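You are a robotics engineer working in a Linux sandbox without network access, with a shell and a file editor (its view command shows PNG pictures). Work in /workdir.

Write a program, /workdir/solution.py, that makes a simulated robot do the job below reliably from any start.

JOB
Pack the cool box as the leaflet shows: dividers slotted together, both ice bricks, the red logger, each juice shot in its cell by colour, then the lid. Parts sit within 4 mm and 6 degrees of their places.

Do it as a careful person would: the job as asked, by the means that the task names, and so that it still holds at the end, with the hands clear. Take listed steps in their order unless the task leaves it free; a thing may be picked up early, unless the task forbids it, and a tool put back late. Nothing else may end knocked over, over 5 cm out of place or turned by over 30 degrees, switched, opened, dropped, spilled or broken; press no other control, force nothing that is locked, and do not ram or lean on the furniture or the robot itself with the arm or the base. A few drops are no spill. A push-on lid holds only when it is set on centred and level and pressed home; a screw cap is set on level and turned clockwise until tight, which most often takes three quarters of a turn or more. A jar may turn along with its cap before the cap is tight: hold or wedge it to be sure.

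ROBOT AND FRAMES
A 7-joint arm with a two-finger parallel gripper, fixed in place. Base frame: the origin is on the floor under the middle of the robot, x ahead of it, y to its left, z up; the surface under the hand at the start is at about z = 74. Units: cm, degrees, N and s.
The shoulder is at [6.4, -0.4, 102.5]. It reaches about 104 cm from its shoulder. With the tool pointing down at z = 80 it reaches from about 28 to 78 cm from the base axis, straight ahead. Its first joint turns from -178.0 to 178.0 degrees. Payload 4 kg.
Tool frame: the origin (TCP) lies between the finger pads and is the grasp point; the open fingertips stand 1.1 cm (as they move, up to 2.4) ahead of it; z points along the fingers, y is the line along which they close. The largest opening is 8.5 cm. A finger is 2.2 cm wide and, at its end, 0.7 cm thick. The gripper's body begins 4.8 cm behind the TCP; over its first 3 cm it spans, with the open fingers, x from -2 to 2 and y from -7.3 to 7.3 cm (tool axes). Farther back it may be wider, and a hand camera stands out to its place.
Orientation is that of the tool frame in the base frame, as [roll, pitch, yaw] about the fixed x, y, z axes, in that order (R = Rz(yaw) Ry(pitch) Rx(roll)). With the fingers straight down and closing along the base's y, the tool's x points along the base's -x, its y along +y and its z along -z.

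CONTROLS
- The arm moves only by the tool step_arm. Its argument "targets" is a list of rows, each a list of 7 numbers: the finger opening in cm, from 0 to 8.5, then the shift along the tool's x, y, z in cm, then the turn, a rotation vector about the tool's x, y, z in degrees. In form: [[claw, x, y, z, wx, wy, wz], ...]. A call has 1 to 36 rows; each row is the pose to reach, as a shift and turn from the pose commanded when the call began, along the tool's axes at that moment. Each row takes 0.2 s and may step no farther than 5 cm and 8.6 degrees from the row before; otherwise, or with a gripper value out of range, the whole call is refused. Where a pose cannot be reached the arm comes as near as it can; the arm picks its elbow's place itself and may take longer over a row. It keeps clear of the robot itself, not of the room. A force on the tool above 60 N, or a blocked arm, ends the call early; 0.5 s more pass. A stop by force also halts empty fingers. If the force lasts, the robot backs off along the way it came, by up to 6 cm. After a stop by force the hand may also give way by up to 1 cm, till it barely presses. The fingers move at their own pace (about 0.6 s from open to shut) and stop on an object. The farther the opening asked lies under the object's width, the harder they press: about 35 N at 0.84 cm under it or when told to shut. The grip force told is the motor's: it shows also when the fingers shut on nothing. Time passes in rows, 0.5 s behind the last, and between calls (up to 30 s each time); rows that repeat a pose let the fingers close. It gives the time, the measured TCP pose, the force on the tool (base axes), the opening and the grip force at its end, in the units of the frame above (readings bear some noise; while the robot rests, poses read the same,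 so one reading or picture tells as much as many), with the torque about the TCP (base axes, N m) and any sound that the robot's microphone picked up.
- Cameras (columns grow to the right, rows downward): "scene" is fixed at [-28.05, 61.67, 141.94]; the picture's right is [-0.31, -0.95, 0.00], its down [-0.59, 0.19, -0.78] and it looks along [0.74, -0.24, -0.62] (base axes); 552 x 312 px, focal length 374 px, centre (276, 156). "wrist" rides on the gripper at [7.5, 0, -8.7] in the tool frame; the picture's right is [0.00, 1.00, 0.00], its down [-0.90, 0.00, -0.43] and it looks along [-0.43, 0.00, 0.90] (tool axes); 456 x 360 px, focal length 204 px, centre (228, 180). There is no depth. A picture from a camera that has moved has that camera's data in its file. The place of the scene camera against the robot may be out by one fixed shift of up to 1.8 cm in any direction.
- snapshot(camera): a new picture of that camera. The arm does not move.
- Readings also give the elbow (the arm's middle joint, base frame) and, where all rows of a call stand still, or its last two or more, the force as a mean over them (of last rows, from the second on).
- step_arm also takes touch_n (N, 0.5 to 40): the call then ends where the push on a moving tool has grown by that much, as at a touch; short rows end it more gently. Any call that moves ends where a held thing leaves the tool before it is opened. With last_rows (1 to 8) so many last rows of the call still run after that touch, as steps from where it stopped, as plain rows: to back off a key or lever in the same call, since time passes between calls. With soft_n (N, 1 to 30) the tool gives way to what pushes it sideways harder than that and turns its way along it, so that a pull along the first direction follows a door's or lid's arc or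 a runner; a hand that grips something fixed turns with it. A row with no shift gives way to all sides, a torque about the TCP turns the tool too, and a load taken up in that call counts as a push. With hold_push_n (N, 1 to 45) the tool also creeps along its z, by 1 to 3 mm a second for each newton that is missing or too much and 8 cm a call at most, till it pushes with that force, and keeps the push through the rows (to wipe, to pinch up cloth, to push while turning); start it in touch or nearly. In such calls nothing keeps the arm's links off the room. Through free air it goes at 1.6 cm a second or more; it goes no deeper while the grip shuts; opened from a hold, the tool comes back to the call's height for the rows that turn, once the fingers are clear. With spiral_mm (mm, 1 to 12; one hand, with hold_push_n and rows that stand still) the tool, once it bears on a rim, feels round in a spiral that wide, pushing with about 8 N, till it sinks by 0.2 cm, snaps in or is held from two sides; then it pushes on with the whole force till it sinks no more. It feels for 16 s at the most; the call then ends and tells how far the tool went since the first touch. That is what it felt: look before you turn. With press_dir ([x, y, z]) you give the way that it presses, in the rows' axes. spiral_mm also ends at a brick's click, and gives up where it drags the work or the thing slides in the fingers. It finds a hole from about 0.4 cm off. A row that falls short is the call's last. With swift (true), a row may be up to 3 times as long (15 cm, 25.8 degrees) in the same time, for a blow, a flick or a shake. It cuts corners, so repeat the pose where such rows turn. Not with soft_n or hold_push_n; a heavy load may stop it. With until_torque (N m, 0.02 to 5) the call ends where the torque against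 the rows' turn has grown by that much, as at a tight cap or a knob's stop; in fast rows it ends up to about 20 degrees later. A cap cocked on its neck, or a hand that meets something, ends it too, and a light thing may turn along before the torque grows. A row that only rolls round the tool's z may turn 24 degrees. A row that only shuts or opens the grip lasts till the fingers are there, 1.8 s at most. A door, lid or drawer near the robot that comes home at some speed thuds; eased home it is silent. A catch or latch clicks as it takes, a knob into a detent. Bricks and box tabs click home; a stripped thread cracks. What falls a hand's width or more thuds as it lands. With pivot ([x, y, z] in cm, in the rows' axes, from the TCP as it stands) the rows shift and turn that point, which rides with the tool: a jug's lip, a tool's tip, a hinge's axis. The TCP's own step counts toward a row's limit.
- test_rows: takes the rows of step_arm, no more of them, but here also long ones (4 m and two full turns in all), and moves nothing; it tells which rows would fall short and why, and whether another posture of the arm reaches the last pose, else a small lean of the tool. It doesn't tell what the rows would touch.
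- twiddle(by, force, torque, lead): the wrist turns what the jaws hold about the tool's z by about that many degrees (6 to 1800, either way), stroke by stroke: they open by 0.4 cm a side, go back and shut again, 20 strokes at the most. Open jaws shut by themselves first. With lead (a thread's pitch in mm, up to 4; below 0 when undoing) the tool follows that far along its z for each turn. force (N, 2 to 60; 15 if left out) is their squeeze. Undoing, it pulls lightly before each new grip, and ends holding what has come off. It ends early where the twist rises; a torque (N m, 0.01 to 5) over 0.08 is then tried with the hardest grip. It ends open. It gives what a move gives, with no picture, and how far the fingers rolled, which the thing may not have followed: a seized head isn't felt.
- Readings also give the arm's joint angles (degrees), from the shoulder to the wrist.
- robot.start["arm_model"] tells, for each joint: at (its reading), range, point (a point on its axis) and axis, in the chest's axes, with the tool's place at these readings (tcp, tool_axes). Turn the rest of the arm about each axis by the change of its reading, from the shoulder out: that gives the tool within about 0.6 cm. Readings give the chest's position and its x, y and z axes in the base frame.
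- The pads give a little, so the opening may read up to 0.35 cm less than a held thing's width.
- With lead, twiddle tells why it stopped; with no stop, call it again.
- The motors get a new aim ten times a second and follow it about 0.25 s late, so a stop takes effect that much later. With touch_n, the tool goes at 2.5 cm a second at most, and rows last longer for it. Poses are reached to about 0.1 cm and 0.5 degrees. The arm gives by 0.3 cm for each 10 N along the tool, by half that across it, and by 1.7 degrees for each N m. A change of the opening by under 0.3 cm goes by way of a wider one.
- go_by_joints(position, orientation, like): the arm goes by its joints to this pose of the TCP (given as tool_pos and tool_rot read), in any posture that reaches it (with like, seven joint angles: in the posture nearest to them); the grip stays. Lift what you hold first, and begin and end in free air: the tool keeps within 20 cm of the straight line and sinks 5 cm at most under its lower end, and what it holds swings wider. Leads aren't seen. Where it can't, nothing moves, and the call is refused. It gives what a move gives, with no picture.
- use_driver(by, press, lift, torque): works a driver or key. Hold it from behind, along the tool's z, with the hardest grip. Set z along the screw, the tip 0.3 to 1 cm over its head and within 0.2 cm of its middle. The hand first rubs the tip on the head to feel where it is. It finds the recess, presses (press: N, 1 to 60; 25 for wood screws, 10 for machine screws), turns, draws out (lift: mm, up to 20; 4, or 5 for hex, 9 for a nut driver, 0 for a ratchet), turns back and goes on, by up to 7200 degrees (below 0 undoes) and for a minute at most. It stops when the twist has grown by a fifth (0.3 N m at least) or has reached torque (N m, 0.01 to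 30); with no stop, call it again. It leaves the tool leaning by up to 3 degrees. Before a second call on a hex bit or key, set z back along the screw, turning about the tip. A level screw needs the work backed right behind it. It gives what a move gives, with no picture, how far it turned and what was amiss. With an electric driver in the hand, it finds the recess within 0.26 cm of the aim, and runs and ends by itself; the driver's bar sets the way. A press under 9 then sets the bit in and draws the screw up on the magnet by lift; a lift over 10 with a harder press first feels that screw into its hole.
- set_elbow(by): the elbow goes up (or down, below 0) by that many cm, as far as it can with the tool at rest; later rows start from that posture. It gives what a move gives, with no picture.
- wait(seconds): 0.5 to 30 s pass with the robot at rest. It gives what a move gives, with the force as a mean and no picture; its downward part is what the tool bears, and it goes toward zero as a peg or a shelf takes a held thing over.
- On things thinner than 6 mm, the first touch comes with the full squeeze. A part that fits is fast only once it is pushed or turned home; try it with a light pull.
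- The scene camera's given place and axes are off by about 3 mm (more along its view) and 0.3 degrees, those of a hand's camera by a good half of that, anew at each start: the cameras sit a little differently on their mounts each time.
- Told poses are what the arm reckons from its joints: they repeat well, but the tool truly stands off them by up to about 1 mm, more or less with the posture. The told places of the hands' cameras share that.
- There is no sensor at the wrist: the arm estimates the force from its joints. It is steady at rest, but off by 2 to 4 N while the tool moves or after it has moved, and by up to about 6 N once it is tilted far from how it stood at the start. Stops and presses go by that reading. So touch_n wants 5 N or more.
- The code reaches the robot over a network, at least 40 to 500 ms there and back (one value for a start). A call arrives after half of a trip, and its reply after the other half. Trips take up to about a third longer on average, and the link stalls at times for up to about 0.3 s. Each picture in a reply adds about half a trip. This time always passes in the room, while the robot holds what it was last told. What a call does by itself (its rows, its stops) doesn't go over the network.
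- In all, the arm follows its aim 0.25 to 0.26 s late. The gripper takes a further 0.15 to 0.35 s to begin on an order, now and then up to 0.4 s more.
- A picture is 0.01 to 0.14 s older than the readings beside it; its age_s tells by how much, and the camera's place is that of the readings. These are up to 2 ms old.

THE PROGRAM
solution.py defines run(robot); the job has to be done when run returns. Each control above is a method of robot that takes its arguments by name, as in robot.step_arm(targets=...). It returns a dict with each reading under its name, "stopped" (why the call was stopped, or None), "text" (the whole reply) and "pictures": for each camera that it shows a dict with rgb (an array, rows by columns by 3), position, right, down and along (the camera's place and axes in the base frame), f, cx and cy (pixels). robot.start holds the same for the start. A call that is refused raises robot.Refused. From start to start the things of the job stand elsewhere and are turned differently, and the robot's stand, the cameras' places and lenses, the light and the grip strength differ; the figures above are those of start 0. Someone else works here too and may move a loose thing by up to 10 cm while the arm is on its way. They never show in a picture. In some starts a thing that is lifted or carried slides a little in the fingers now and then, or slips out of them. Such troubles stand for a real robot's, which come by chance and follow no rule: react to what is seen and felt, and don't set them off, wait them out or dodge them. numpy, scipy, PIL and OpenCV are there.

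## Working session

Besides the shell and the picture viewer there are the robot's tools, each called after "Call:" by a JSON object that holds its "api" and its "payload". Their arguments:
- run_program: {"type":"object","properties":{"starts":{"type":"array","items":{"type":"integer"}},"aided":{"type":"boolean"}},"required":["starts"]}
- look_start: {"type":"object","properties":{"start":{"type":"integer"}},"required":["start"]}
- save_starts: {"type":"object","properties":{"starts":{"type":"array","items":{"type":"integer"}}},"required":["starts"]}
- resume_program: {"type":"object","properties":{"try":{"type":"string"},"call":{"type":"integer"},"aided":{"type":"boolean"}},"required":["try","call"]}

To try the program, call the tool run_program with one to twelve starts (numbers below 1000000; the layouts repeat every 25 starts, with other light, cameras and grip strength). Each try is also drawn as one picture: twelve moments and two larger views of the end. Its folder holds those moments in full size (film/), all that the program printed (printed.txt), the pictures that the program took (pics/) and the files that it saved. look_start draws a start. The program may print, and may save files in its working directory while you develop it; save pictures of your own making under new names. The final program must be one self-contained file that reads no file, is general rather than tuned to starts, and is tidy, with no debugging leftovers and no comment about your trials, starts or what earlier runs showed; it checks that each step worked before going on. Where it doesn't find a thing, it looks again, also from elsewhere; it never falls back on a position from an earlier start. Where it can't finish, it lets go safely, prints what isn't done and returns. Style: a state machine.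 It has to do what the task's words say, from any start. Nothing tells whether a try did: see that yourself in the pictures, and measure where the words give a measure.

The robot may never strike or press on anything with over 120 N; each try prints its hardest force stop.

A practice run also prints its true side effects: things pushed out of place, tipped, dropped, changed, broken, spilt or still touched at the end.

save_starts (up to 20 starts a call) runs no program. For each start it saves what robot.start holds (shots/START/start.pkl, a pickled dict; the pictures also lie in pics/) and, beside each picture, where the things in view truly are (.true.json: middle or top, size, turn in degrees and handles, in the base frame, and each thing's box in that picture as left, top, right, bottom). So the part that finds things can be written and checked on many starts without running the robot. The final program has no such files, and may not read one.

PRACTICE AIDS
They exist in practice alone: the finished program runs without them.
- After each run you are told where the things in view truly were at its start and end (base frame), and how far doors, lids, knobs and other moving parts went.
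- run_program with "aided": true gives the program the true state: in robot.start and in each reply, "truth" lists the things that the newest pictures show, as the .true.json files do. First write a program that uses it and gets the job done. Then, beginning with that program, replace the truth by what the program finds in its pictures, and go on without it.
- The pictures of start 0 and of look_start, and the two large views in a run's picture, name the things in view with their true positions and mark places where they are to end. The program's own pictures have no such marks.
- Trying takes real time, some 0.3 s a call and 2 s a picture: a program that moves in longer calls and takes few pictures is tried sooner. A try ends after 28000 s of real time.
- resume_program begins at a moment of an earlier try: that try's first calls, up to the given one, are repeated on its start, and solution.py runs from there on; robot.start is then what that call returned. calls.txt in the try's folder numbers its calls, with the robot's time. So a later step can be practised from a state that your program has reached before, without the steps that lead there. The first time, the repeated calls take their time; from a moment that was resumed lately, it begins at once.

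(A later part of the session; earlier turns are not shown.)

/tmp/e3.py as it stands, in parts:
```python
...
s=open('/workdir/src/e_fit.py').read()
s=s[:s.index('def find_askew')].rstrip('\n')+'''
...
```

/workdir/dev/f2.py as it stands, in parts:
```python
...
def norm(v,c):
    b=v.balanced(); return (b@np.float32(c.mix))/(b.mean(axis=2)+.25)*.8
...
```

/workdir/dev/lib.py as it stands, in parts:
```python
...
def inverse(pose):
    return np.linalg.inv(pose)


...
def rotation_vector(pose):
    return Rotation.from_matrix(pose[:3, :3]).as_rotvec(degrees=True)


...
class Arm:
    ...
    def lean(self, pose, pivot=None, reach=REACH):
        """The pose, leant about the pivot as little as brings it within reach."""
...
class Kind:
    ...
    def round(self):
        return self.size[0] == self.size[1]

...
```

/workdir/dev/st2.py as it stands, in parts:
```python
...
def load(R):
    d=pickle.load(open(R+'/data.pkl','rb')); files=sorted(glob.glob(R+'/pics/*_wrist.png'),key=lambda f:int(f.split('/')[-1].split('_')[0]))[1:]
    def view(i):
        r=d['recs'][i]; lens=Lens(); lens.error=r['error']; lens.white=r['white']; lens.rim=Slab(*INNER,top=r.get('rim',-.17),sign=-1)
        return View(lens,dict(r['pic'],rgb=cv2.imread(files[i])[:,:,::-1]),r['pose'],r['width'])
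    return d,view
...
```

Call:
{"api": "run_program", "payload": {"starts": [435,436,437,438,439,440,441,442,443,444,445,446], "aided": true}}

```text
start 435: the program ran to its end; ended at 660 s after 382 calls; force stops 0; side effects: none; picture: runs/049_start435/film.png
truly, at the start (base frame, cm): white cool box middle [57.7, 50.0, 79.7], turned 35.0 degrees; white foam lid middle [45.7, 75.1, 76.1], turned 117.0 degrees; long card divider middle [28.3, 60.1, 77.9], turned -48.0 degrees; short card divider middle [21.8, 62.0, 77.9], turned -48.0 degrees; short card divider middle [29.4, 53.5, 77.9], turned -48.0 degrees; short card divider middle [19.1, 59.6, 77.9], turned -48.0 degrees; red temperature logger middle [40.5, 39.2, 78.1], turned -55.0 degrees; blue ice brick middle [74.2, 31.5, 78.8], turned -45.0 degrees; blue ice brick middle [78.5, 35.8, 78.8], turned -45.0 degrees; orange juice shot middle [67.0, 28.3, 78.6], turned -45.0 degrees; green juice shot middle [48.1, 34.5, 78.2], turned -59.0 degrees; green juice shot middle [71.0, 24.3, 78.6], turned 29.0 degrees; orange juice shot middle [71.2, 14.9, 78.6], turned -160.0 degrees; purple juice shot middle [54.6, 19.8, 78.2], turned -121.0 degrees; orange juice shot middle [61.2, 13.5, 78.2], turned -164.0 degrees; orange juice shot middle [63.1, 32.2, 78.6], turned 177.0 degrees
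truly, at the end (base frame, cm): white cool box middle [58.0, 49.9, 79.7], turned 35.0 degrees; white foam lid middle [57.9, 50.0, 86.8], turned 35.0 degrees; grey cold tray middle [70.9, 28.1, 74.8], turned -45.0 degrees
The cool box is packed and shut.
notes final n14 pos(0.2, 0, 4) ang(0.08, 1, 1) | t 659.6 calls 382 fmax 24

start 436: the program ran to its end; ended at 710 s after 387 calls; force stops 0; side effects: none; picture: runs/049_start436/film.png
truly, at the start (base frame, cm): white cool box middle [55.5, 39.3, 79.7], turned 45.0 degrees; white foam lid middle [38.2, 65.9, 76.1], turned 58.0 degrees; long card divider middle [28.0, 50.4, 77.9], turned -39.0 degrees; short card divider middle [21.3, 51.2, 77.9], turned -39.0 degrees; short card divider middle [30.2, 44.0, 77.9], turned -39.0 degrees; short card divider middle [19.1, 48.4, 77.9], turned -39.0 degrees; red temperature logger middle [32.1, 29.6, 78.1], turned 116.0 degrees; blue ice brick middle [70.7, 20.9, 78.8], turned -45.0 degrees; blue ice brick middle [75.0, 25.2, 78.8], turned -45.0 degrees; orange juice shot middle [63.5, 17.7, 78.6], turned -45.0 degrees; green juice shot middle [40.3, 23.3, 78.2], turned -61.0 degrees; green juice shot middle [67.5, 13.7, 78.6], turned 29.0 degrees; orange juice shot middle [60.4, -0.1, 78.2], turned 6.0 degrees; purple juice shot middle [58.4, 12.6, 78.6], turned 103.0 degrees; orange juice shot middle [63.4, 7.0, 78.6], turned -156.0 degrees; orange juice shot middle [59.4, 22.5, 78.6], turned 17.0 degrees
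truly, at the end (base frame, cm): white cool box middle [55.8, 39.6, 79.7], turned 45.0 degrees; white foam lid middle [55.8, 39.5, 86.8], turned 45.0 degrees; grey cold tray middle [67.3, 17.5, 74.8], turned -45.0 degrees; black divider rack middle [25.7, 47.6, 75.1], turned -39.0 degrees
The cool box is packed and shut.
notes final n14 pos(0.21, 0, 14) ang(0.08, 1, 1) | t 710.2 calls 387 fmax 23

start 437: the program ran to its end; ended at 717 s after 386 calls; force stops 0; side effects: none; picture: runs/049_start437/film.png
truly, at the start (base frame, cm): white cool box middle [48.4, 37.5, 79.7], turned 45.0 degrees; white foam lid middle [36.6, 59.5, 76.1], turned 149.0 degrees; long card divider middle [17.5, 50.7, 77.9], turned -34.0 degrees; short card divider middle [10.8, 50.9, 77.9], turned -34.0 degrees; short card divider middle [20.3, 44.6, 77.9], turned -34.0 degrees; short card divider middle [8.8, 47.9, 77.9], turned -34.0 degrees; red temperature logger middle [30.3, 33.5, 78.1], turned -14.0 degrees; blue ice brick middle [63.6, 20.9, 78.8], turned -45.0 degrees; blue ice brick middle [67.9, 25.2, 78.8], turned -45.0 degrees; orange juice shot middle [56.4, 17.7, 78.6], turned -45.0 degrees; green juice shot middle [48.6, 19.1, 78.6], turned -115.0 degrees; green juice shot middle [60.4, 13.7, 78.6], turned 29.0 degrees; orange juice shot middle [61.5, -4.6, 78.2], turned -120.0 degrees; purple juice shot middle [45.3, 7.4, 78.2], turned -154.0 degrees; orange juice shot middle [52.1, 1.5, 78.2], turned 29.0 degrees; orange juice shot middle [53.5, 24.4, 78.6], turned 131.0 degrees
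truly, at the end (base frame, cm): white cool box middle [48.5, 37.7, 79.7], turned 45.0 degrees; white foam lid middle [48.5, 37.6, 86.8], turned 45.0 degrees; grey cold tray middle [60.2, 17.5, 74.8], turned -45.0 degrees
The cool box is packed and shut.
notes 13:moved2 final n14 pos(0.17, 0, 10) ang(0.08, 1, 1) | t 716.5 calls 386 fmax 24

start 438: the program ran to its end; ended at 1070 s after 558 calls; force stops 0; side effects: none; picture: runs/049_start438/film.png
truly, at the start (base frame, cm): white cool box middle [53.4, 51.4, 79.7], turned 54.0 degrees; white foam lid middle [37.3, 72.9, 76.1], turned -3.0 degrees; long card divider middle [20.1, 62.1, 77.9], turned -42.0 degrees; short card divider middle [13.4, 63.3, 77.9], turned -42.0 degrees; short card divider middle [21.9, 55.6, 77.9], turned -42.0 degrees; short card divider middle [11.0, 60.6, 77.9], turned -42.0 degrees; red temperature logger middle [35.6, 42.5, 78.1], turned 39.0 degrees; blue ice brick middle [66.8, 30.5, 78.8], turned -45.0 degrees; blue ice brick middle [71.0, 34.8, 78.8], turned -45.0 degrees; orange juice shot middle [59.6, 27.2, 78.6], turned -45.0 degrees; green juice shot middle [50.6, 26.0, 78.6], turned -8.0 degrees; green juice shot middle [63.6, 23.3, 78.6], turned 29.0 degrees; orange juice shot middle [77.3, 8.0, 78.2], turned 135.0 degrees; purple juice shot middle [54.6, 22.1, 78.6], turned 103.0 degrees; orange juice shot middle [61.7, 16.0, 78.6], turned -59.0 degrees; orange juice shot middle [55.6, 31.1, 78.6], turned 177.0 degrees
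truly, at the end (base frame, cm): white cool box middle [53.3, 51.5, 79.7], turned 54.0 degrees; white foam lid middle [34.4, 81.5, 76.1], turned 3.0 degrees; long card divider middle [54.1, 52.6, 78.7], turned -126.0 degrees; short card divider middle [56.6, 56.1, 78.7], turned 146.0 degrees; red temperature logger middle [47.9, 44.2, 79.7], turned -36.0 degrees; blue ice brick middle [49.4, 56.0, 80.0], turned 54.0 degrees; orange juice shot middle [51.0, 52.1, 79.8], turned -111.0 degrees; green juice shot middle [57.2, 53.0, 79.8], turned 17.0 degrees; green juice shot middle [54.7, 49.4, 79.8], turned -23.0 degrees; orange juice shot middle [52.0, 46.0, 79.8], turned -177.0 degrees; purple juice shot middle [48.4, 48.6, 79.8], turned 130.0 degrees; orange juice shot middle [53.5, 55.7, 79.8], turned -21.0 degrees; orange juice shot middle [59.8, 56.6, 79.8], turned -144.0 degrees; purple juice shot middle [56.1, 59.2, 79.8], turned 156.0 degrees; black divider rack middle [17.6, 59.5, 75.1], turned -42.0 degrees
Not done: lid
notes final n14 pos(0.13, 0, 12) ang(0.04, 2, 2) 15:PICK>LOCATE@368 15:moved9 15:PICK>INSPECT@382 15:INSPECT>AIM@394 15:PICK>LOCATE@402 15:PICK>INSPECT@413 15:INSPECT>AIM@425 15:PICK>LOCATE@433 15:PICK>INSPECT@444 15:INSPECT>AIM@456 15:PICK>LOCATE@464 15:PICK>INSPECT@475 15:INSPECT>AIM@487 15:PICK>LOCATE@495 15:PICK>INSPECT@506 15:INSPECT>AIM@518 15:PICK>LOCATE@526 15:PICK>INSPECT@537 15:INSPECT>AIM@549 15:PICK>FINISH@557 | t 1069.4 calls 558 fmax 10

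start 439: the program ran to its end; ended at 682 s after 383 calls; force stops 0; side effects: none; picture: runs/049_start439/film.png
truly, at the start (base frame, cm): white cool box middle [58.4, 50.4, 79.7], turned 46.0 degrees; white foam lid middle [38.0, 67.6, 76.1], turned 152.0 degrees; long card divider middle [22.7, 57.7, 77.9], turned -41.0 degrees; short card divider middle [16.0, 58.7, 77.9], turned -41.0 degrees; short card divider middle [24.7, 51.3, 77.9], turned -41.0 degrees; short card divider middle [13.7, 56.0, 77.9], turned -41.0 degrees; red temperature logger middle [41.8, 40.9, 78.1], turned 82.0 degrees; blue ice brick middle [71.2, 27.8, 78.8], turned -44.0 degrees; blue ice brick middle [75.4, 32.1, 78.8], turned -44.0 degrees; orange juice shot middle [64.1, 24.4, 78.6], turned -44.0 degrees; green juice shot middle [45.7, 27.5, 78.2], turned 90.0 degrees; green juice shot middle [68.1, 20.5, 78.6], turned 30.0 degrees; orange juice shot middle [76.9, 9.9, 78.2], turned -134.0 degrees; purple juice shot middle [59.1, 19.2, 78.6], turned 104.0 degrees; orange juice shot middle [55.5, 13.6, 78.2], turned -130.0 degrees; orange juice shot middle [60.0, 28.3, 78.6], turned 178.0 degrees
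truly, at the end (base frame, cm): white cool box middle [58.5, 50.6, 79.7], turned 47.0 degrees; white foam lid middle [58.5, 50.7, 86.8], turned 47.0 degrees; grey cold tray middle [67.9, 24.3, 74.8], turned -44.0 degrees
The cool box is packed and shut.
notes 14:moved2 final n14 pos(0.25, 0, 4) ang(0.05, 1, 1) | t 681.5 calls 383 fmax 22

start 440: the program ran to its end; ended at 723 s after 395 calls; force stops 0; side effects: none; picture: runs/049_start440/film.png
truly, at the start (base frame, cm): white cool box middle [50.0, 35.3, 79.7], turned 44.0 degrees; white foam lid middle [40.6, 59.6, 76.1], turned -143.0 degrees; long card divider middle [21.9, 48.2, 77.9], turned -45.0 degrees; short card divider middle [15.3, 49.6, 77.9], turned -45.0 degrees; short card divider middle [23.4, 41.6, 77.9], turned -45.0 degrees; short card divider middle [12.8, 47.1, 77.9], turned -45.0 degrees; red temperature logger middle [17.1, 36.0, 78.1], turned -115.0 degrees; blue ice brick middle [67.2, 17.4, 78.8], turned -45.0 degrees; blue ice brick middle [71.4, 21.6, 78.8], turned -45.0 degrees; orange juice shot middle [60.0, 14.1, 78.6], turned -45.0 degrees; green juice shot middle [46.7, 6.4, 78.2], turned 106.0 degrees; green juice shot middle [63.9, 10.2, 78.6], turned 29.0 degrees; orange juice shot middle [65.1, -4.3, 78.2], turned 35.0 degrees; purple juice shot middle [54.9, 9.1, 78.6], turned 103.0 degrees; orange juice shot middle [58.8, 5.1, 78.6], turned 140.0 degrees; orange juice shot middle [56.0, 18.1, 78.6], turned 177.0 degrees
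truly, at the end (base frame, cm): white cool box middle [50.2, 35.5, 79.7], turned 44.0 degrees; white foam lid middle [50.1, 35.4, 86.8], turned -136.0 degrees; grey cold tray middle [63.8, 14.0, 74.8], turned -45.0 degrees
The cool box is packed and shut.
notes 13:CARRY>LOCATE@323 (now 0.3 off, tilt 0) final n14 pos(0.19, 0, 11) ang(0.06, 1, 1) | t 723.0 calls 395 fmax 25

start 441: the program ran to its end; ended at 805 s after 398 calls; force stops 0; side effects: none; picture: runs/049_start441/film.png
truly, at the start (base frame, cm): white cool box middle [44.4, 55.3, 79.7], turned 48.0 degrees; white foam lid middle [27.6, 83.0, 76.1], turned 30.0 degrees; long card divider middle [13.9, 68.2, 77.9], turned -42.0 degrees; short card divider middle [7.3, 69.3, 77.9], turned -42.0 degrees; short card divider middle [15.8, 61.7, 77.9], turned -42.0 degrees; short card divider middle [4.9, 66.7, 77.9], turned -42.0 degrees; red temperature logger middle [28.1, 46.9, 78.1], turned -167.0 degrees; blue ice brick middle [60.1, 38.6, 78.8], turned -45.0 degrees; blue ice brick middle [64.3, 42.9, 78.8], turned -45.0 degrees; orange juice shot middle [52.9, 35.4, 78.6], turned -45.0 degrees; green juice shot middle [43.8, 34.2, 78.6], turned -8.0 degrees; green juice shot middle [60.5, 31.5, 78.6], turned -105.0 degrees; orange juice shot middle [63.6, 15.7, 78.2], turned 74.0 degrees; purple juice shot middle [47.8, 30.3, 78.6], turned 103.0 degrees; orange juice shot middle [51.8, 26.3, 78.6], turned 140.0 degrees; orange juice shot middle [49.7, 41.6, 78.6], turned -141.0 degrees
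truly, at the end (base frame, cm): white cool box middle [44.5, 55.5, 79.7], turned 48.0 degrees; white foam lid middle [44.6, 55.4, 86.8], turned 48.0 degrees; grey cold tray middle [56.7, 35.2, 74.8], turned -45.0 degrees
The cool box is packed and shut.
notes 2:CARRY>LOCATE@73 (now 0.6 off, tilt 0) final n14 pos(0.16, 0, 14) ang(0.13, 0, 0) 15:catch0.4 | t 805.2 calls 398 fmax 22

start 442: the program ran to its end; ended at 686 s after 383 calls; force stops 0; side effects: none; picture: runs/049_start442/film.png
truly, at the start (base frame, cm): white cool box middle [58.9, 46.8, 79.7], turned 60.0 degrees; white foam lid middle [40.5, 68.1, 76.1], turned -122.0 degrees; long card divider middle [28.8, 52.4, 77.9], turned -41.0 degrees; short card divider middle [22.1, 53.5, 77.9], turned -41.0 degrees; short card divider middle [30.7, 46.0, 77.9], turned -41.0 degrees; short card divider middle [19.8, 50.7, 77.9], turned -41.0 degrees; red temperature logger middle [44.4, 36.7, 78.1], turned 95.0 degrees; blue ice brick middle [74.2, 24.5, 78.8], turned -45.0 degrees; blue ice brick middle [78.5, 28.7, 78.8], turned -45.0 degrees; orange juice shot middle [67.0, 21.2, 78.6], turned -45.0 degrees; green juice shot middle [42.3, 30.3, 78.2], turned -27.0 degrees; green juice shot middle [71.0, 17.3, 78.6], turned 29.0 degrees; orange juice shot middle [62.9, 3.8, 78.2], turned 33.0 degrees; purple juice shot middle [59.7, 17.3, 78.6], turned -120.0 degrees; orange juice shot middle [58.6, 9.7, 78.2], turned 87.0 degrees; orange juice shot middle [63.1, 25.2, 78.6], turned 177.0 degrees
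truly, at the end (base frame, cm): white cool box middle [58.8, 46.9, 79.7], turned 60.0 degrees; white foam lid middle [58.8, 46.9, 86.8], turned -120.0 degrees; grey cold tray middle [70.9, 21.1, 74.8], turned -45.0 degrees
The cool box is packed and shut.
notes final n14 pos(0.23, 0, 4) ang(0.06, 1, 1) | t 685.7 calls 383 fmax 22

start 443: the program ran to its end; ended at 739 s after 382 calls; force stops 0; side effects: none; picture: runs/049_start443/film.png
truly, at the start (base frame, cm): white cool box middle [39.4, 40.8, 79.7], turned 133.0 degrees; white foam lid middle [30.3, 69.7, 76.1], turned -43.0 degrees; long card divider middle [17.8, 60.0, 77.9], turned -46.0 degrees; short card divider middle [11.2, 61.6, 77.9], turned -46.0 degrees; short card divider middle [19.2, 53.5, 77.9], turned -46.0 degrees; short card divider middle [8.7, 59.1, 77.9], turned -46.0 degrees; red temperature logger middle [13.5, 46.8, 78.1], turned 150.0 degrees; blue ice brick middle [63.6, 28.0, 78.8], turned -45.0 degrees; blue ice brick middle [67.9, 32.2, 78.8], turned -45.0 degrees; orange juice shot middle [56.4, 24.7, 78.6], turned -45.0 degrees; green juice shot middle [47.4, 23.6, 78.6], turned -8.0 degrees; green juice shot middle [60.4, 20.8, 78.6], turned 29.0 degrees; orange juice shot middle [55.3, 5.2, 78.2], turned 99.0 degrees; purple juice shot middle [51.3, 19.7, 78.6], turned 103.0 degrees; orange juice shot middle [47.7, 12.6, 78.2], turned -63.0 degrees; orange juice shot middle [52.5, 28.7, 78.6], turned 177.0 degrees
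truly, at the end (base frame, cm): white cool box middle [39.5, 41.0, 79.7], turned 133.0 degrees; white foam lid middle [39.5, 40.9, 86.8], turned -47.0 degrees; grey cold tray middle [60.2, 24.6, 74.8], turned -45.0 degrees
The cool box is packed and shut.
notes final n14 pos(0.18, 0, 13) ang(0.09, 1, 2) | t 739.1 calls 382 fmax 23

start 444: the program ran to its end; ended at 756 s after 401 calls; force stops 0; side effects: none; picture: runs/049_start444/film.png
truly, at the start (base frame, cm): white cool box middle [54.7, 37.7, 79.7], turned 47.0 degrees; white foam lid middle [38.2, 61.4, 76.1], turned 40.0 degrees; long card divider middle [23.7, 51.7, 77.9], turned -43.0 degrees; short card divider middle [17.1, 53.0, 77.9], turned -43.0 degrees; short card divider middle [25.4, 45.2, 77.9], turned -43.0 degrees; short card divider middle [14.6, 50.4, 77.9], turned -43.0 degrees; red temperature logger middle [33.8, 37.2, 78.1], turned -38.0 degrees; blue ice brick middle [70.7, 20.9, 78.8], turned -45.0 degrees; blue ice brick middle [75.0, 25.2, 78.8], turned -45.0 degrees; orange juice shot middle [63.5, 17.7, 78.6], turned -45.0 degrees; green juice shot middle [54.4, 16.5, 78.6], turned -8.0 degrees; green juice shot middle [69.4, 11.7, 78.6], turned -135.0 degrees; orange juice shot middle [69.5, -3.8, 78.2], turned -133.0 degrees; purple juice shot middle [59.8, 11.2, 78.6], turned -94.0 degrees; orange juice shot middle [60.5, 0.0, 78.2], turned -14.0 degrees; orange juice shot middle [59.5, 21.6, 78.6], turned 177.0 degrees
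truly, at the end (base frame, cm): white cool box middle [54.8, 37.9, 79.7], turned 47.0 degrees; white foam lid middle [54.8, 37.8, 86.8], turned 47.0 degrees; grey cold tray middle [67.3, 17.5, 74.8], turned -45.0 degrees
The cool box is packed and shut.
notes 3:CHOOSE>SURVEY@86 13:moved2 final n14 pos(0.16, 0, 4) ang(0.09, 1, 2) 15:catch0.3 | t 756.2 calls 401 fmax 23

start 445: the program ran to its end; ended at 728 s after 409 calls; force stops 0; side effects: none; picture: runs/049_start445/film.png
truly, at the start (base frame, cm): white cool box middle [60.2, 45.6, 79.7], turned 38.0 degrees; white foam lid middle [42.7, 63.7, 76.1], turned -37.0 degrees; long card divider middle [28.1, 54.0, 77.9], turned -57.0 degrees; short card divider middle [22.0, 56.8, 77.9], turned -57.0 degrees; short card divider middle [28.2, 47.2, 77.9], turned -57.0 degrees; short card divider middle [19.0, 54.9, 77.9], turned -57.0 degrees; red temperature logger middle [41.9, 37.9, 78.1], turned -163.0 degrees; blue ice brick middle [74.5, 24.4, 78.8], turned -44.0 degrees; blue ice brick middle [78.6, 28.7, 78.8], turned -44.0 degrees; orange juice shot middle [67.3, 21.1, 78.6], turned -44.0 degrees; green juice shot middle [58.2, 19.8, 78.6], turned -7.0 degrees; green juice shot middle [71.3, 17.2, 78.6], turned 30.0 degrees; orange juice shot middle [75.1, 0.3, 78.2], turned 140.0 degrees; purple juice shot middle [62.3, 15.9, 78.6], turned 104.0 degrees; orange juice shot middle [66.3, 12.0, 78.6], turned 141.0 degrees; orange juice shot middle [64.3, 27.8, 78.6], turned -129.0 degrees
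truly, at the end (base frame, cm): white cool box middle [60.6, 45.8, 79.7], turned 37.0 degrees; white foam lid middle [60.5, 45.8, 86.8], turned -143.0 degrees; grey cold tray middle [71.1, 21.0, 74.8], turned -44.0 degrees
The cool box is packed and shut.
notes 1:catch6.6 3:CHOOSE>SURVEY@102 final n14 pos(0.31, 0, 4) ang(0.04, 1, 1) | t 728.4 calls 409 fmax 22

start 446: the program ran to its end; ended at 800 s after 431 calls; force stops 0; side effects: none; picture: runs/049_start446/film.png
truly, at the start (base frame, cm): white cool box middle [58.4, 4.2, 79.7], turned -10.0 degrees; white foam lid middle [67.8, 31.3, 76.1], turned -82.0 degrees; long card divider middle [46.6, 27.8, 77.9], turned -91.0 degrees; short card divider middle [43.1, 33.6, 77.9], turned -91.0 degrees; short card divider middle [42.9, 22.2, 77.9], turned -91.0 degrees; short card divider middle [39.5, 33.7, 77.9], turned -91.0 degrees; red temperature logger middle [40.2, 23.0, 78.9], turned 75.0 degrees; blue ice brick middle [59.8, -20.2, 78.8], turned -90.0 degrees; blue ice brick middle [65.8, -20.2, 78.8], turned -90.0 degrees; orange juice shot middle [52.4, -17.4, 78.6], turned -90.0 degrees; green juice shot middle [40.0, -0.3, 78.2], turned -160.0 degrees; green juice shot middle [52.4, -23.0, 78.6], turned -16.0 degrees; orange juice shot middle [40.3, -33.7, 78.2], turned -17.0 degrees; purple juice shot middle [45.2, -17.4, 78.6], turned 58.0 degrees; orange juice shot middle [46.1, -25.1, 78.6], turned -40.0 degrees; orange juice shot middle [53.0, -10.5, 78.6], turned -102.0 degrees
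truly, at the end (base frame, cm): white cool box middle [58.5, 4.2, 79.7], turned -10.0 degrees; white foam lid middle [58.5, 4.1, 86.8], turned 170.0 degrees; grey cold tray middle [55.0, -20.2, 74.8], turned -90.0 degrees; black divider rack middle [43.0, 27.9, 75.1], turned -91.0 degrees
The cool box is packed and shut.
notes 4:CARRY>LOCATE@118 (now 0.1 off, tilt 0) final n14 pos(0.24, 0, 13) ang(0.03, 1, 1) 15:catch0.4 15:catch0.7 15:catch0.4 15:catch0.6 15:catch0.4 15:catch0.3 | t 799.8 calls 431 fmax 23
```

```bash
cd /workdir; grep -n "LOCATE 15" -m1 -A50 runs/049_start438/log.txt | cut -c1-170; echo; grep -n "LOCATE 15" -m1 -A75 runs/049_start446/log.txt | cut -c1-150
```

```text
475:LOCATE 15 lid call 357 t 672.5
476-      search lid 0.82[37.23 72.84]
477-AIM 15 lid call 359 t 675.8
478-      fit lid 1.00 d[-0.06  0.08 -0.06][-0.   -0.   -0.58] err[-0.13  0.01 -0.01] yaw-0.5 tilt0.0/0
479-      fit lid 1.00 d[ 0.02 -0.01  0.  ][-0. -0. -0.] err[-0.11 -0.01 -0.01] yaw-0.5 tilt0.0/0
480-PICK 15 lid call 363 t 685.6
481-LOCATE 15 lid call 368 t 697.2
482-      search lid 0.85[34.13 80.92]
483-      search lid 0.80[34.13 80.92]
484-AIM 15 lid call 374 t 707.9
485-      fit lid 1.00 d[ 0.06  0.03 -0.05][-0.    0.   -0.01] err[-0.11  0.06 -0.  ] yaw-0.2 tilt0.0/0
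486-      fit lid 1.00 d[ 0.  0. -0.][-0.  0. -0.] err[-0.11  0.06 -0.  ] yaw-0.2 tilt0.0/0
487-PICK 15 lid call 378 t 717.8
488-    call 380 stopped in row 7: the force on the tool changed by as much a [-0.3 -0.2  2.4] 4.44 
489-INSPECT 15 lid call 382 t 727.1
490-      search lid 0.88[34.19 80.95]
491-      search lid 0.46[34.59 80.95]
492-      search lid 0.88[34.19 80.95]
493-      search lid 0.39[34.39 80.75]
494-      fit lid 0.75 d[-0.4   0.06  1.04][-0.    0.    0.44] err[-0.11  0.   -0.11] yaw-0.2 tilt0.0/0
495-      fit lid 0.76 d[-0.35  0.08  1.05][-0.26  0.37  0.45] err[-0.08  0.01 -0.1 ] yaw-0.2 tilt0.5/0
496-      fit lid 0.75 d[ 0.    0.05 -0.16][-0.    0.    0.44] err[-0.11  0.   -0.11] yaw-0.2 tilt0.0/0
497-      fit lid 0.76 d[ 0.05  0.07 -0.15][-0.26  0.37  0.46] err[-0.08  0.01 -0.1 ] yaw-0.2 tilt0.4/0
498-      fit lid 0.75 d[-0.18  0.26 -1.36][-0.    0.   -0.74] err[-0.11  0.   -0.11] yaw-0.2 tilt0.0/0
499-      fit lid 0.76 d[-0.14  0.28 -1.35][-0.26  0.37 -0.73] err[-0.08  0.01 -0.1 ] yaw-0.2 tilt0.4/0
500-    inspect -> AIM [34.22 81.01 76.  ] 0.76 angle 0 err[-0.08  0.01 -0.1 ] yaw-0.2 tilt0.5/0
501-AIM 15 lid call 394 t 741.6
502-      fit lid 1.00 d[-0.   -0.02  0.08][ 0.   -0.   -0.01] err[-0.08 -0.   -0.02] yaw-0.2 tilt0.5/0
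503-      fit lid 1.00 d[ 0.03 -0.02  0.  ][ 0.   -0.    0.01] err[-0.05 -0.02 -0.02] yaw-0.2 tilt0.5/0
504-PICK 15 lid call 398 t 753.9
505-    call 400 stopped in row 7: the force on the tool changed by as much a [-0.4 -0.4  1.7] 4.44 
506-LOCATE 15 lid call 402 t 763.2
507-      search lid 0.80[34.23 81.01]
508-AIM 15 lid call 405 t 767.8
509-      fit lid 0.99 d[ 0.01 -0.04 -0.06][-0.    0.   -0.21] err[-0.06 -0.04 -0.01] yaw-0.4 tilt0.0/0
510-      fit lid 0.99 d[-0.   -0.01 -0.  ][-0.    0.    0.04] err[-0.06 -0.05 -0.01] yaw-0.3 tilt0.0/0
511-PICK 15 lid call 409 t 777.0
512-INSPECT 15 lid call 413 t 786.2
513-      search lid 0.88[34.24 80.96]
514-      search lid 0.45[34.04 80.96]
515-      search lid 0.88[34.24 80.96]
516-      search lid 0.39[34.44 80.96]
517-      fit lid 0.75 d[0.19 0.08 1.03][-0.    0.    0.28] err[-0.07  0.05 -0.12] yaw-0.4 tilt0.0/0
518-      fit lid 0.76 d[0.22 0.11 1.05][-0.41  0.32  0.29] err[-0.05  0.07 -0.1 ] yaw-0.3 tilt0.5/0
519-      fit lid 0.75 d[-0.01  0.09 -0.16][-0.    0.    0.28] err[-0.07  0.05 -0.11] yaw-0.4 tilt0.0/0
520-      fit lid 0.76 d[ 0.02  0.12 -0.15][-0.41  0.32  0.29] err[-0.05  0.07 -0.1 ] yaw-0.3 tilt0.5/0
521-      fit lid 0.75 d[-0.21  0.1  -1.36][-0.    0.    0.28] err[-0.07  0.05 -0.11] yaw-0.3 tilt0.0/0
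522-      fit lid 0.76 d[-0.18  0.13 -1.35][-0.41  0.32  0.3 ] err[-0.05  0.07 -0.1 ] yaw-0.3 tilt0.5/0
523-    inspect -> AIM [34.25 81.07 76.  ] 0.76 angle 1 err[-0.05  0.07 -0.1 ] yaw-0.3 tilt0.5/0
524-AIM 15 lid call 425 t 800.8
525-      fit lid 1.00 d[-0.   -0.01  0.08][ 0.   -0.   -0.03] err[-0.05  0.06 -0.02] yaw-0.4 tilt0.5/0

481:LOCATE 15 lid call 362 t 649.8
482-      search lid 0.84[67.85 31.41]
483-AIM 15 lid call 364 t 653.2
484-      fit lid 1.00 d[-0.06 -0.02  0.07][-0.    0.    0.56] err[ 0.04 -0.08  0.12] yaw0.1 tilt0.0/0
485-      fit lid 0.99 d[ 0.   -0.01  0.  ][-0.    0.    0.01] err[ 0.04 -0.1   0.12] yaw0.1 tilt0.0/0
486-PICK 15 lid call 368 t 662.3
487-    width 2.4 tilt 10 roll 76 lean 0.1
488-CARRY 15 lid call 371 t 669.6
489-ALIGN 15 lid call 372 t 675.4
490-      fit lid 0.97 d[-0.09  0.    0.05][0.04 0.09 0.02] err[0.01 0.   0.11] yaw0.3 tilt0.2/0
491-      fit cool box 1.00 d[0.04 0.   0.  ][0.   0.   0.12] err[ 0.06 -0.01 -0.  ] yaw0.2 tilt0.0/0
492-    slide [-0.05 -0.11  0.06] -0.3
493-    held err[0.01 0.   0.11] yaw0.3 tilt0.2/0 w 2.4
494-INSERT 15 lid call 373 t 675.4
495-    left 0.36 [-0.7  0.9 -1. ] lean 0.1
496-ALIGN 15 lid call 379 t 691.1
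497-      fit lid 0.97 d[ 0.01 -0.01  0.  ][-0.06 -0.48 -0.13] err[0.01 0.01 0.12] yaw-0.1 tilt0.5/1
498-      fit cool box 1.00 d[ 0.03 -0.    0.  ][0.   0.   0.08] err[ 0.06 -0.02 -0.  ] yaw0.1 tilt0.0/0
499-    slide [ 0.03 -0.02 -0.01] 0.9
500-    held err[0.01 0.01 0.12] yaw-0.1 tilt0.5/1 w 2.4
501-INSERT 15 lid call 380 t 691.1
502-    call 385 stopped in row 5: the force on the tool changed by as much a [-0.8 -1.5  0.3] 2.4 
503-    left 0.71 [-0.6 -0.2 -0.9] lean 0.1
504-ALIGN 15 lid call 386 t 706.9
505-      fit lid 0.39 d[ 0.03  0.17 -0.05][-0.13  1.77 -0.38] err[-0.13  0.19  0.69] yaw-0.5 tilt1.9/0
506-      fit lid 0.72 d[-0.08  0.03 -0.49][-0.97  5.14 -0.49] err[-0.13  0.03  0.17] yaw-0.5 tilt1.0/0
507-      fit lid 0.92 d[-0.02 -0.06 -0.51][-0.16 -0.23 -0.18] err[-0.06 -0.03  0.14] yaw-0.2 tilt0.2/0
508-      fit lid 0.92 d[-0.05 -0.06 -0.5 ][-0.15 -6.23 -0.18] err[-0.06 -0.03  0.14] yaw-0.2 tilt0.2/0
509-      fit lid 0.88 d[ 0.62 -0.03 -0.13][-0.38  5.77 -0.15] err[ 0.56 -0.01  0.14] yaw-0.2 tilt0.3/0
510-      fit lid 0.92 d[-0.02 -0.06 -0.06][-0.16 -0.23 -0.18] err[-0.06 -0.03  0.14] yaw-0.2 tilt0.2/0
511-      fit lid 0.92 d[-0.05 -0.06 -0.05][-0.15 -6.23 -0.18] err[-0.06 -0.03  0.14] yaw-0.2 tilt0.2/0
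512-      fit lid 0.88 d[ 0.62 -0.03  0.32][-0.38  5.76 -0.15] err[ 0.56 -0.01  0.14] yaw-0.2 tilt0.3/0
513-      fit lid 0.87 d[ 0.58 -0.03  0.39][-0.42 -0.24 -0.17] err[ 0.54 -0.    0.14] yaw-0.2 tilt0.4/0
514-      fit lid 0.89 d[ 0.33 -0.03  0.44][-0.35 -6.22 -0.19] err[ 0.33 -0.01  0.14] yaw-0.2 tilt0.3/0
515-      fit cool box 1.00 d[ 0.03  0.02 -0.  ][-0.   -0.   -0.05] err[ 0.06  0.   -0.  ] yaw0.0 tilt0.0/0
516-    slide [ 0.08 -0.02 -0.62] -0.5
517-    held err[-0.06 -0.03  0.14] yaw-0.2 tilt0.2/0 w 2.4
518-INSERT 15 lid call 387 t 706.9
519-    call 392 stopped in row 5: the force on the tool changed by as much a [-1.2 -0.2 -0.2] 2.4 
520-    left 0.42 [-0.1  0.4 -2.8] lean 0.2
521-ALIGN 15 lid call 393 t 723.1
522-      fit lid 0.97 d[-0.07  0.01  0.04][-0.3  -0.75 -0.08] err[-0.02 -0.01  0.14] yaw0.2 tilt0.7/1
523-      fit cool box 1.00 d[ 0.03 -0.01 -0.  ][-0.   -0.   -0.07] err[ 0.06 -0.03 -0.  ] yaw-0.0 tilt0.0/0
524-    slide [-0.08 -0.02  0.05] 0.6
525-    held err[-0.02 -0.01  0.14] yaw0.2 tilt0.7/1 w 2.4
526-INSERT 15 lid call 394 t 723.1
527-    call 399 stopped in row 5: the force on the tool changed by as much a [-3.  -2.  -0.5] 2.4 
528-    left 0.61 [ 0.4  0.  -1.5] lean 0.2
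529-ALIGN 15 lid call 400 t 739.0
530-      fit lid 0.97 d[ 0.    0.02 -0.  ][ 0.03 -0.02  0.05] err[-0.04 -0.02  0.08] yaw0.2 tilt0.3/0
531-      fit cool box 1.00 d[ 0.02 -0.   -0.  ][-0.   -0.   -0.02] err[ 0.05 -0.02 -0.  ] yaw0.0 tilt0.0/0
532-    slide [0.03 0.02 0.05] -1.0
533-    held err[-0.04 -0.02  0.08] yaw0.2 tilt0.3/0 w 2.4
534-INSERT 15 lid call 401 t 739.0
535-    call 406 stopped in row 5: the force on the tool changed by as much a [-1.4  0.1 -1. ] 2.4 
536-    left 0.40 [ 0.1  1.3 -1.7] lean 0.3
537-ALIGN 15 lid call 407 t 754.9
538-      fit lid 0.91 d[ 0.07 -0.01 -0.02][-0.17 -0.62 -0.19] err[ 0.04 -0.02  0.06] yaw-0.1 tilt0.8/1
539-      fit cool box 1.00 d[0.06 0.   0.  ][0.   0.   0.09] err[ 0.09 -0.01 -0.  ] yaw0.1 tilt0.0/0
540-    slide [ 0.01 -0.01 -0.  ] -0.0
541-    held err[ 0.04 -0.02  0.06] yaw-0.1 tilt0.8/1 w 2.4
542-INSERT 15 lid call 408 t 754.9
543-    left 0.35 [ 0.4 -1.1 -0.7] lean 0.2
544-ALIGN 15 lid call 414 t 770.5
545-      fit lid 0.88 d[0.12 0.01 0.  ][0.03 0.51 0.13] err[ 0.13 -0.05  0.07] yaw0.0 tilt0.4/0
546-      fit cool box 1.00 d[ 0.05 -0.01  0.  ][0.   0.   0.07] err[ 0.08 -0.02 -0.  ] yaw0.1 tilt0.0/0
547-    slide [ 0.01  0.04 -0.01] -1.6
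548-    held err[ 0.13 -0.05  0.07] yaw0.0 tilt0.4/0 w 2.4
549-INSERT 15 lid call 415 t 770.5
550-    left 0.13 [2.1 1.7 2.2] lean 0.4
551-RELEASE 15 lid call 420 t 784.5
552-    call 422  [-2.5  2.1 16.3] 2.4 
553-    call 423  [-4.5  1.7 22.1] 2.4 
554-CHECK 15 lid call 426 t 791.9
555-      search lid 0.75[58.41  4.06]
556-      search lid 0.44[58.41  4.06]
```

View /workdir/runs/049_start438/film.png

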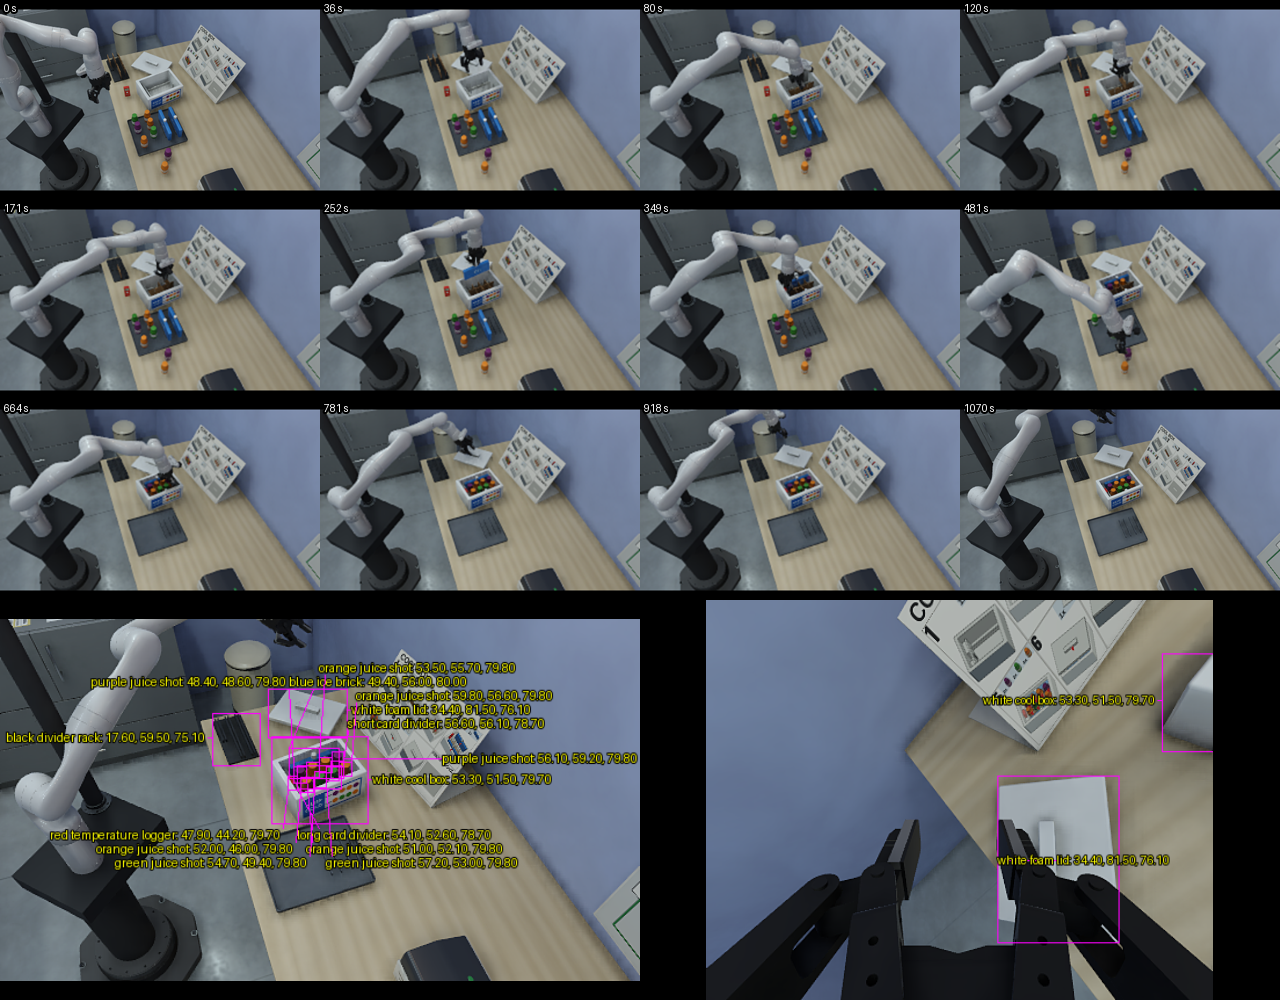

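```bash
cd /workdir; sed -n '373,380p' runs/049_start446/calls.txt | cut -c1-330; sed -n '378,382p;409,413p' runs/049_start438/calls.txt | cut -c1-250; for f in runs/04[1469]*/log.txt; do grep -A3 "INSERT 15" $f | grep left | awk '{printf "%s ", $2}'; echo -n "| "; done; echo; cat dev/st2.py | head -30
```

```text
373 675.6 s snapshot
374 676.7 s step_arm
375 684.5 s step_arm
376 686.0 s step_arm
377 687.8 s step_arm
378 689.5 s step_arm
379 691.1 s step_arm
380 691.2 s snapshot
378 717.8 s step_arm
379 721.8 s step_arm
380 723.9 s step_arm
381 724.8 s step_arm
382 727.1 s step_arm
409 777.0 s step_arm
410 780.9 s step_arm
411 783.0 s step_arm
412 783.9 s step_arm
413 786.2 s step_arm
0.06 | 0.34 0.30 0.15 | 0.17 | 0.08 | 0.72 0.33 0.67 0.07 | 0.29 0.33 0.07 | 0.01 | 0.04 | 0.03 | 0.08 | 0.14 | 0.21 | 0.04 | 0.08 | | 0.04 | 0.30 0.05 | 0.09 | 0.09 | 0.05 | 0.03 | 0.44 0.31 0.50 0.58 0.13 | 0.29 0.29 0.12 | 0.22 | 0.04 | 0.06 | 0.13 | 0.36 0.34 0.11 | 0.09 | 0.11 | 0.07 | 0.11 | 0.05 | 0.10 | 0.04 | 1.35 1.58 1.38 1.46 1.54 1.55 1.62 1.69 1.59 1.74 1.63 1.62 1.59 1.67 | 0.12 | 0.18 | 0.04 | | 0.16 | 0.11 | 0.35 0.13 | 0.13 | 0.08 | 0.30 0.03 | 0.12 | 0.36 0.71 0.42 0.61 0.40 0.35 0.13 | 
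import sys,glob,pickle,re,numpy as np,cv2
sys.path.insert(0,'/workdir/dev')
from lib import *
np.set_printoptions(precision=2,suppress=True,linewidth=200)
def load(R):
    d=pickle.load(open(R+'/data.pkl','rb')); files=sorted(glob.glob(R+'/pics/*_wrist.png'),key=lambda f:int(f.split('/')[-1].split('_')[0]))[1:]
    def view(i):
        r=d['recs'][i]; lens=Lens(); lens.error=r['error']; lens.white=r['white']; lens.rim=Slab(*INNER,top=r.get('rim',-.17),sign=-1)
        return View(lens,dict(r['pic'],rgb=cv2.imread(files[i])[:,:,::-1]),r['pose'],r['width'])
    return d,view
if __name__=='__main__':
  for R in sorted(sum([glob.glob(f'/workdir/runs/{a}*') for a in sys.argv[1:]],[])):
    d,view=load(R); out=[]
    for i,r in enumerate(d['recs']):
        if r['name']=='check' and r['step'] in (2,6,9) and d['recs'][i+1]['name']=='check':
            vs=[view(i),view(i+1)]
            b=fit(vs,Thing(BOX,r['box']),[.4,.4,1,0,0,1.5],reaches=(7,4,2.5,1.5,1.5)); out.append((b.score,b.place[2]-85.4))
    T=[u for u in d['recs'][5]['truth'] if 'cool box' in u['name']]
    print(R[-8:],np.array(out).T.round(2).tolist(),'f',d['recs'][0]['pic']['f'],'lens',d['recs'][-1]['error'][:3,3],rotation_vector(d['recs'][-1]['error']),T and (T[0]['size'],T[0]['centre'][2]))
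```

```bash
cd /workdir/dev; cat > w8.py <<'E'
from st2 import *
class A(Arm):
    def __init__(s,st): s.shoulder=np.array(st["chest position"])+[*st["arm_model"]["point"][0][:2],st["arm_model"]["point"][1][2]]
seen=set()
for R in sorted(glob.glob('/workdir/runs/0[34]*')):
    try: d=pickle.load(open(R+'/data.pkl','rb'))
    except Exception: continue
    a=A(d['start']); out=[]
    for c in d['cps']:
        if c['state']=='PICK' and c['thing']:
            pick=c['thing'][1]@c['rest'][0]; l=a.lean(pick); rv=rotation_vector(inverse(pick)@l)
            if np.linalg.norm(rv)>1: out.append((c['step'],round(np.linalg.norm((pick[:3,3]-a.shoulder)[:2])),round(rv[0]),round(rv[1]),round(math.degrees(math.acos(-pick[2,2])))))
    if out: print(R[-12:],int(R.split('start')[1])%25,out[:5])
E
python3 w8.py
```

```text
041_start400 0 [(15, 81, -6, 2, 25)]
041_start401 1 [(15, 81, 1, 1, 20)]
041_start403 3 [(15, 82, 6, 3, 25)]
041_start410 10 [(15, 83, -5, 3, 30)]
044_start413 13 [(15, 79, 5, 1, 30)]
044_start416 16 [(15, 83, 4, 3, 25)]
044_start420 20 [(15, 73, -1, 0, 10)]
046_start414 14 [(15, 75, -4, 0, 10)]
046_start425 0 [(15, 81, -7, 3, 25)]
046_start426 1 [(15, 81, 1, 1, 20)]
046_start428 3 [(15, 82, 6, 3, 25)]
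046_start435 10 [(15, 83, -5, 2, 30), (15, 80, -2, 1, 30), (15, 80, -2, 1, 30), (15, 80, -2, 1, 30), (15, 80, -2, 1, 30)]
047_start435 10 [(15, 80, -2, 1, 30)]
048_start435 10 [(15, 81, -4, 2, 30)]
049_start435 10 [(15, 83, -5, 2, 30)]
049_start438 13 [(15, 79, 5, 1, 30), (15, 85, 16, 4, 30), (15, 85, 16, 4, 30), (15, 85, 16, 4, 30), (15, 85, 16, 4, 30)]
049_start439 14 [(15, 75, -4, 0, 10)]
049_start441 16 [(15, 83, 3, 3, 25)]
```

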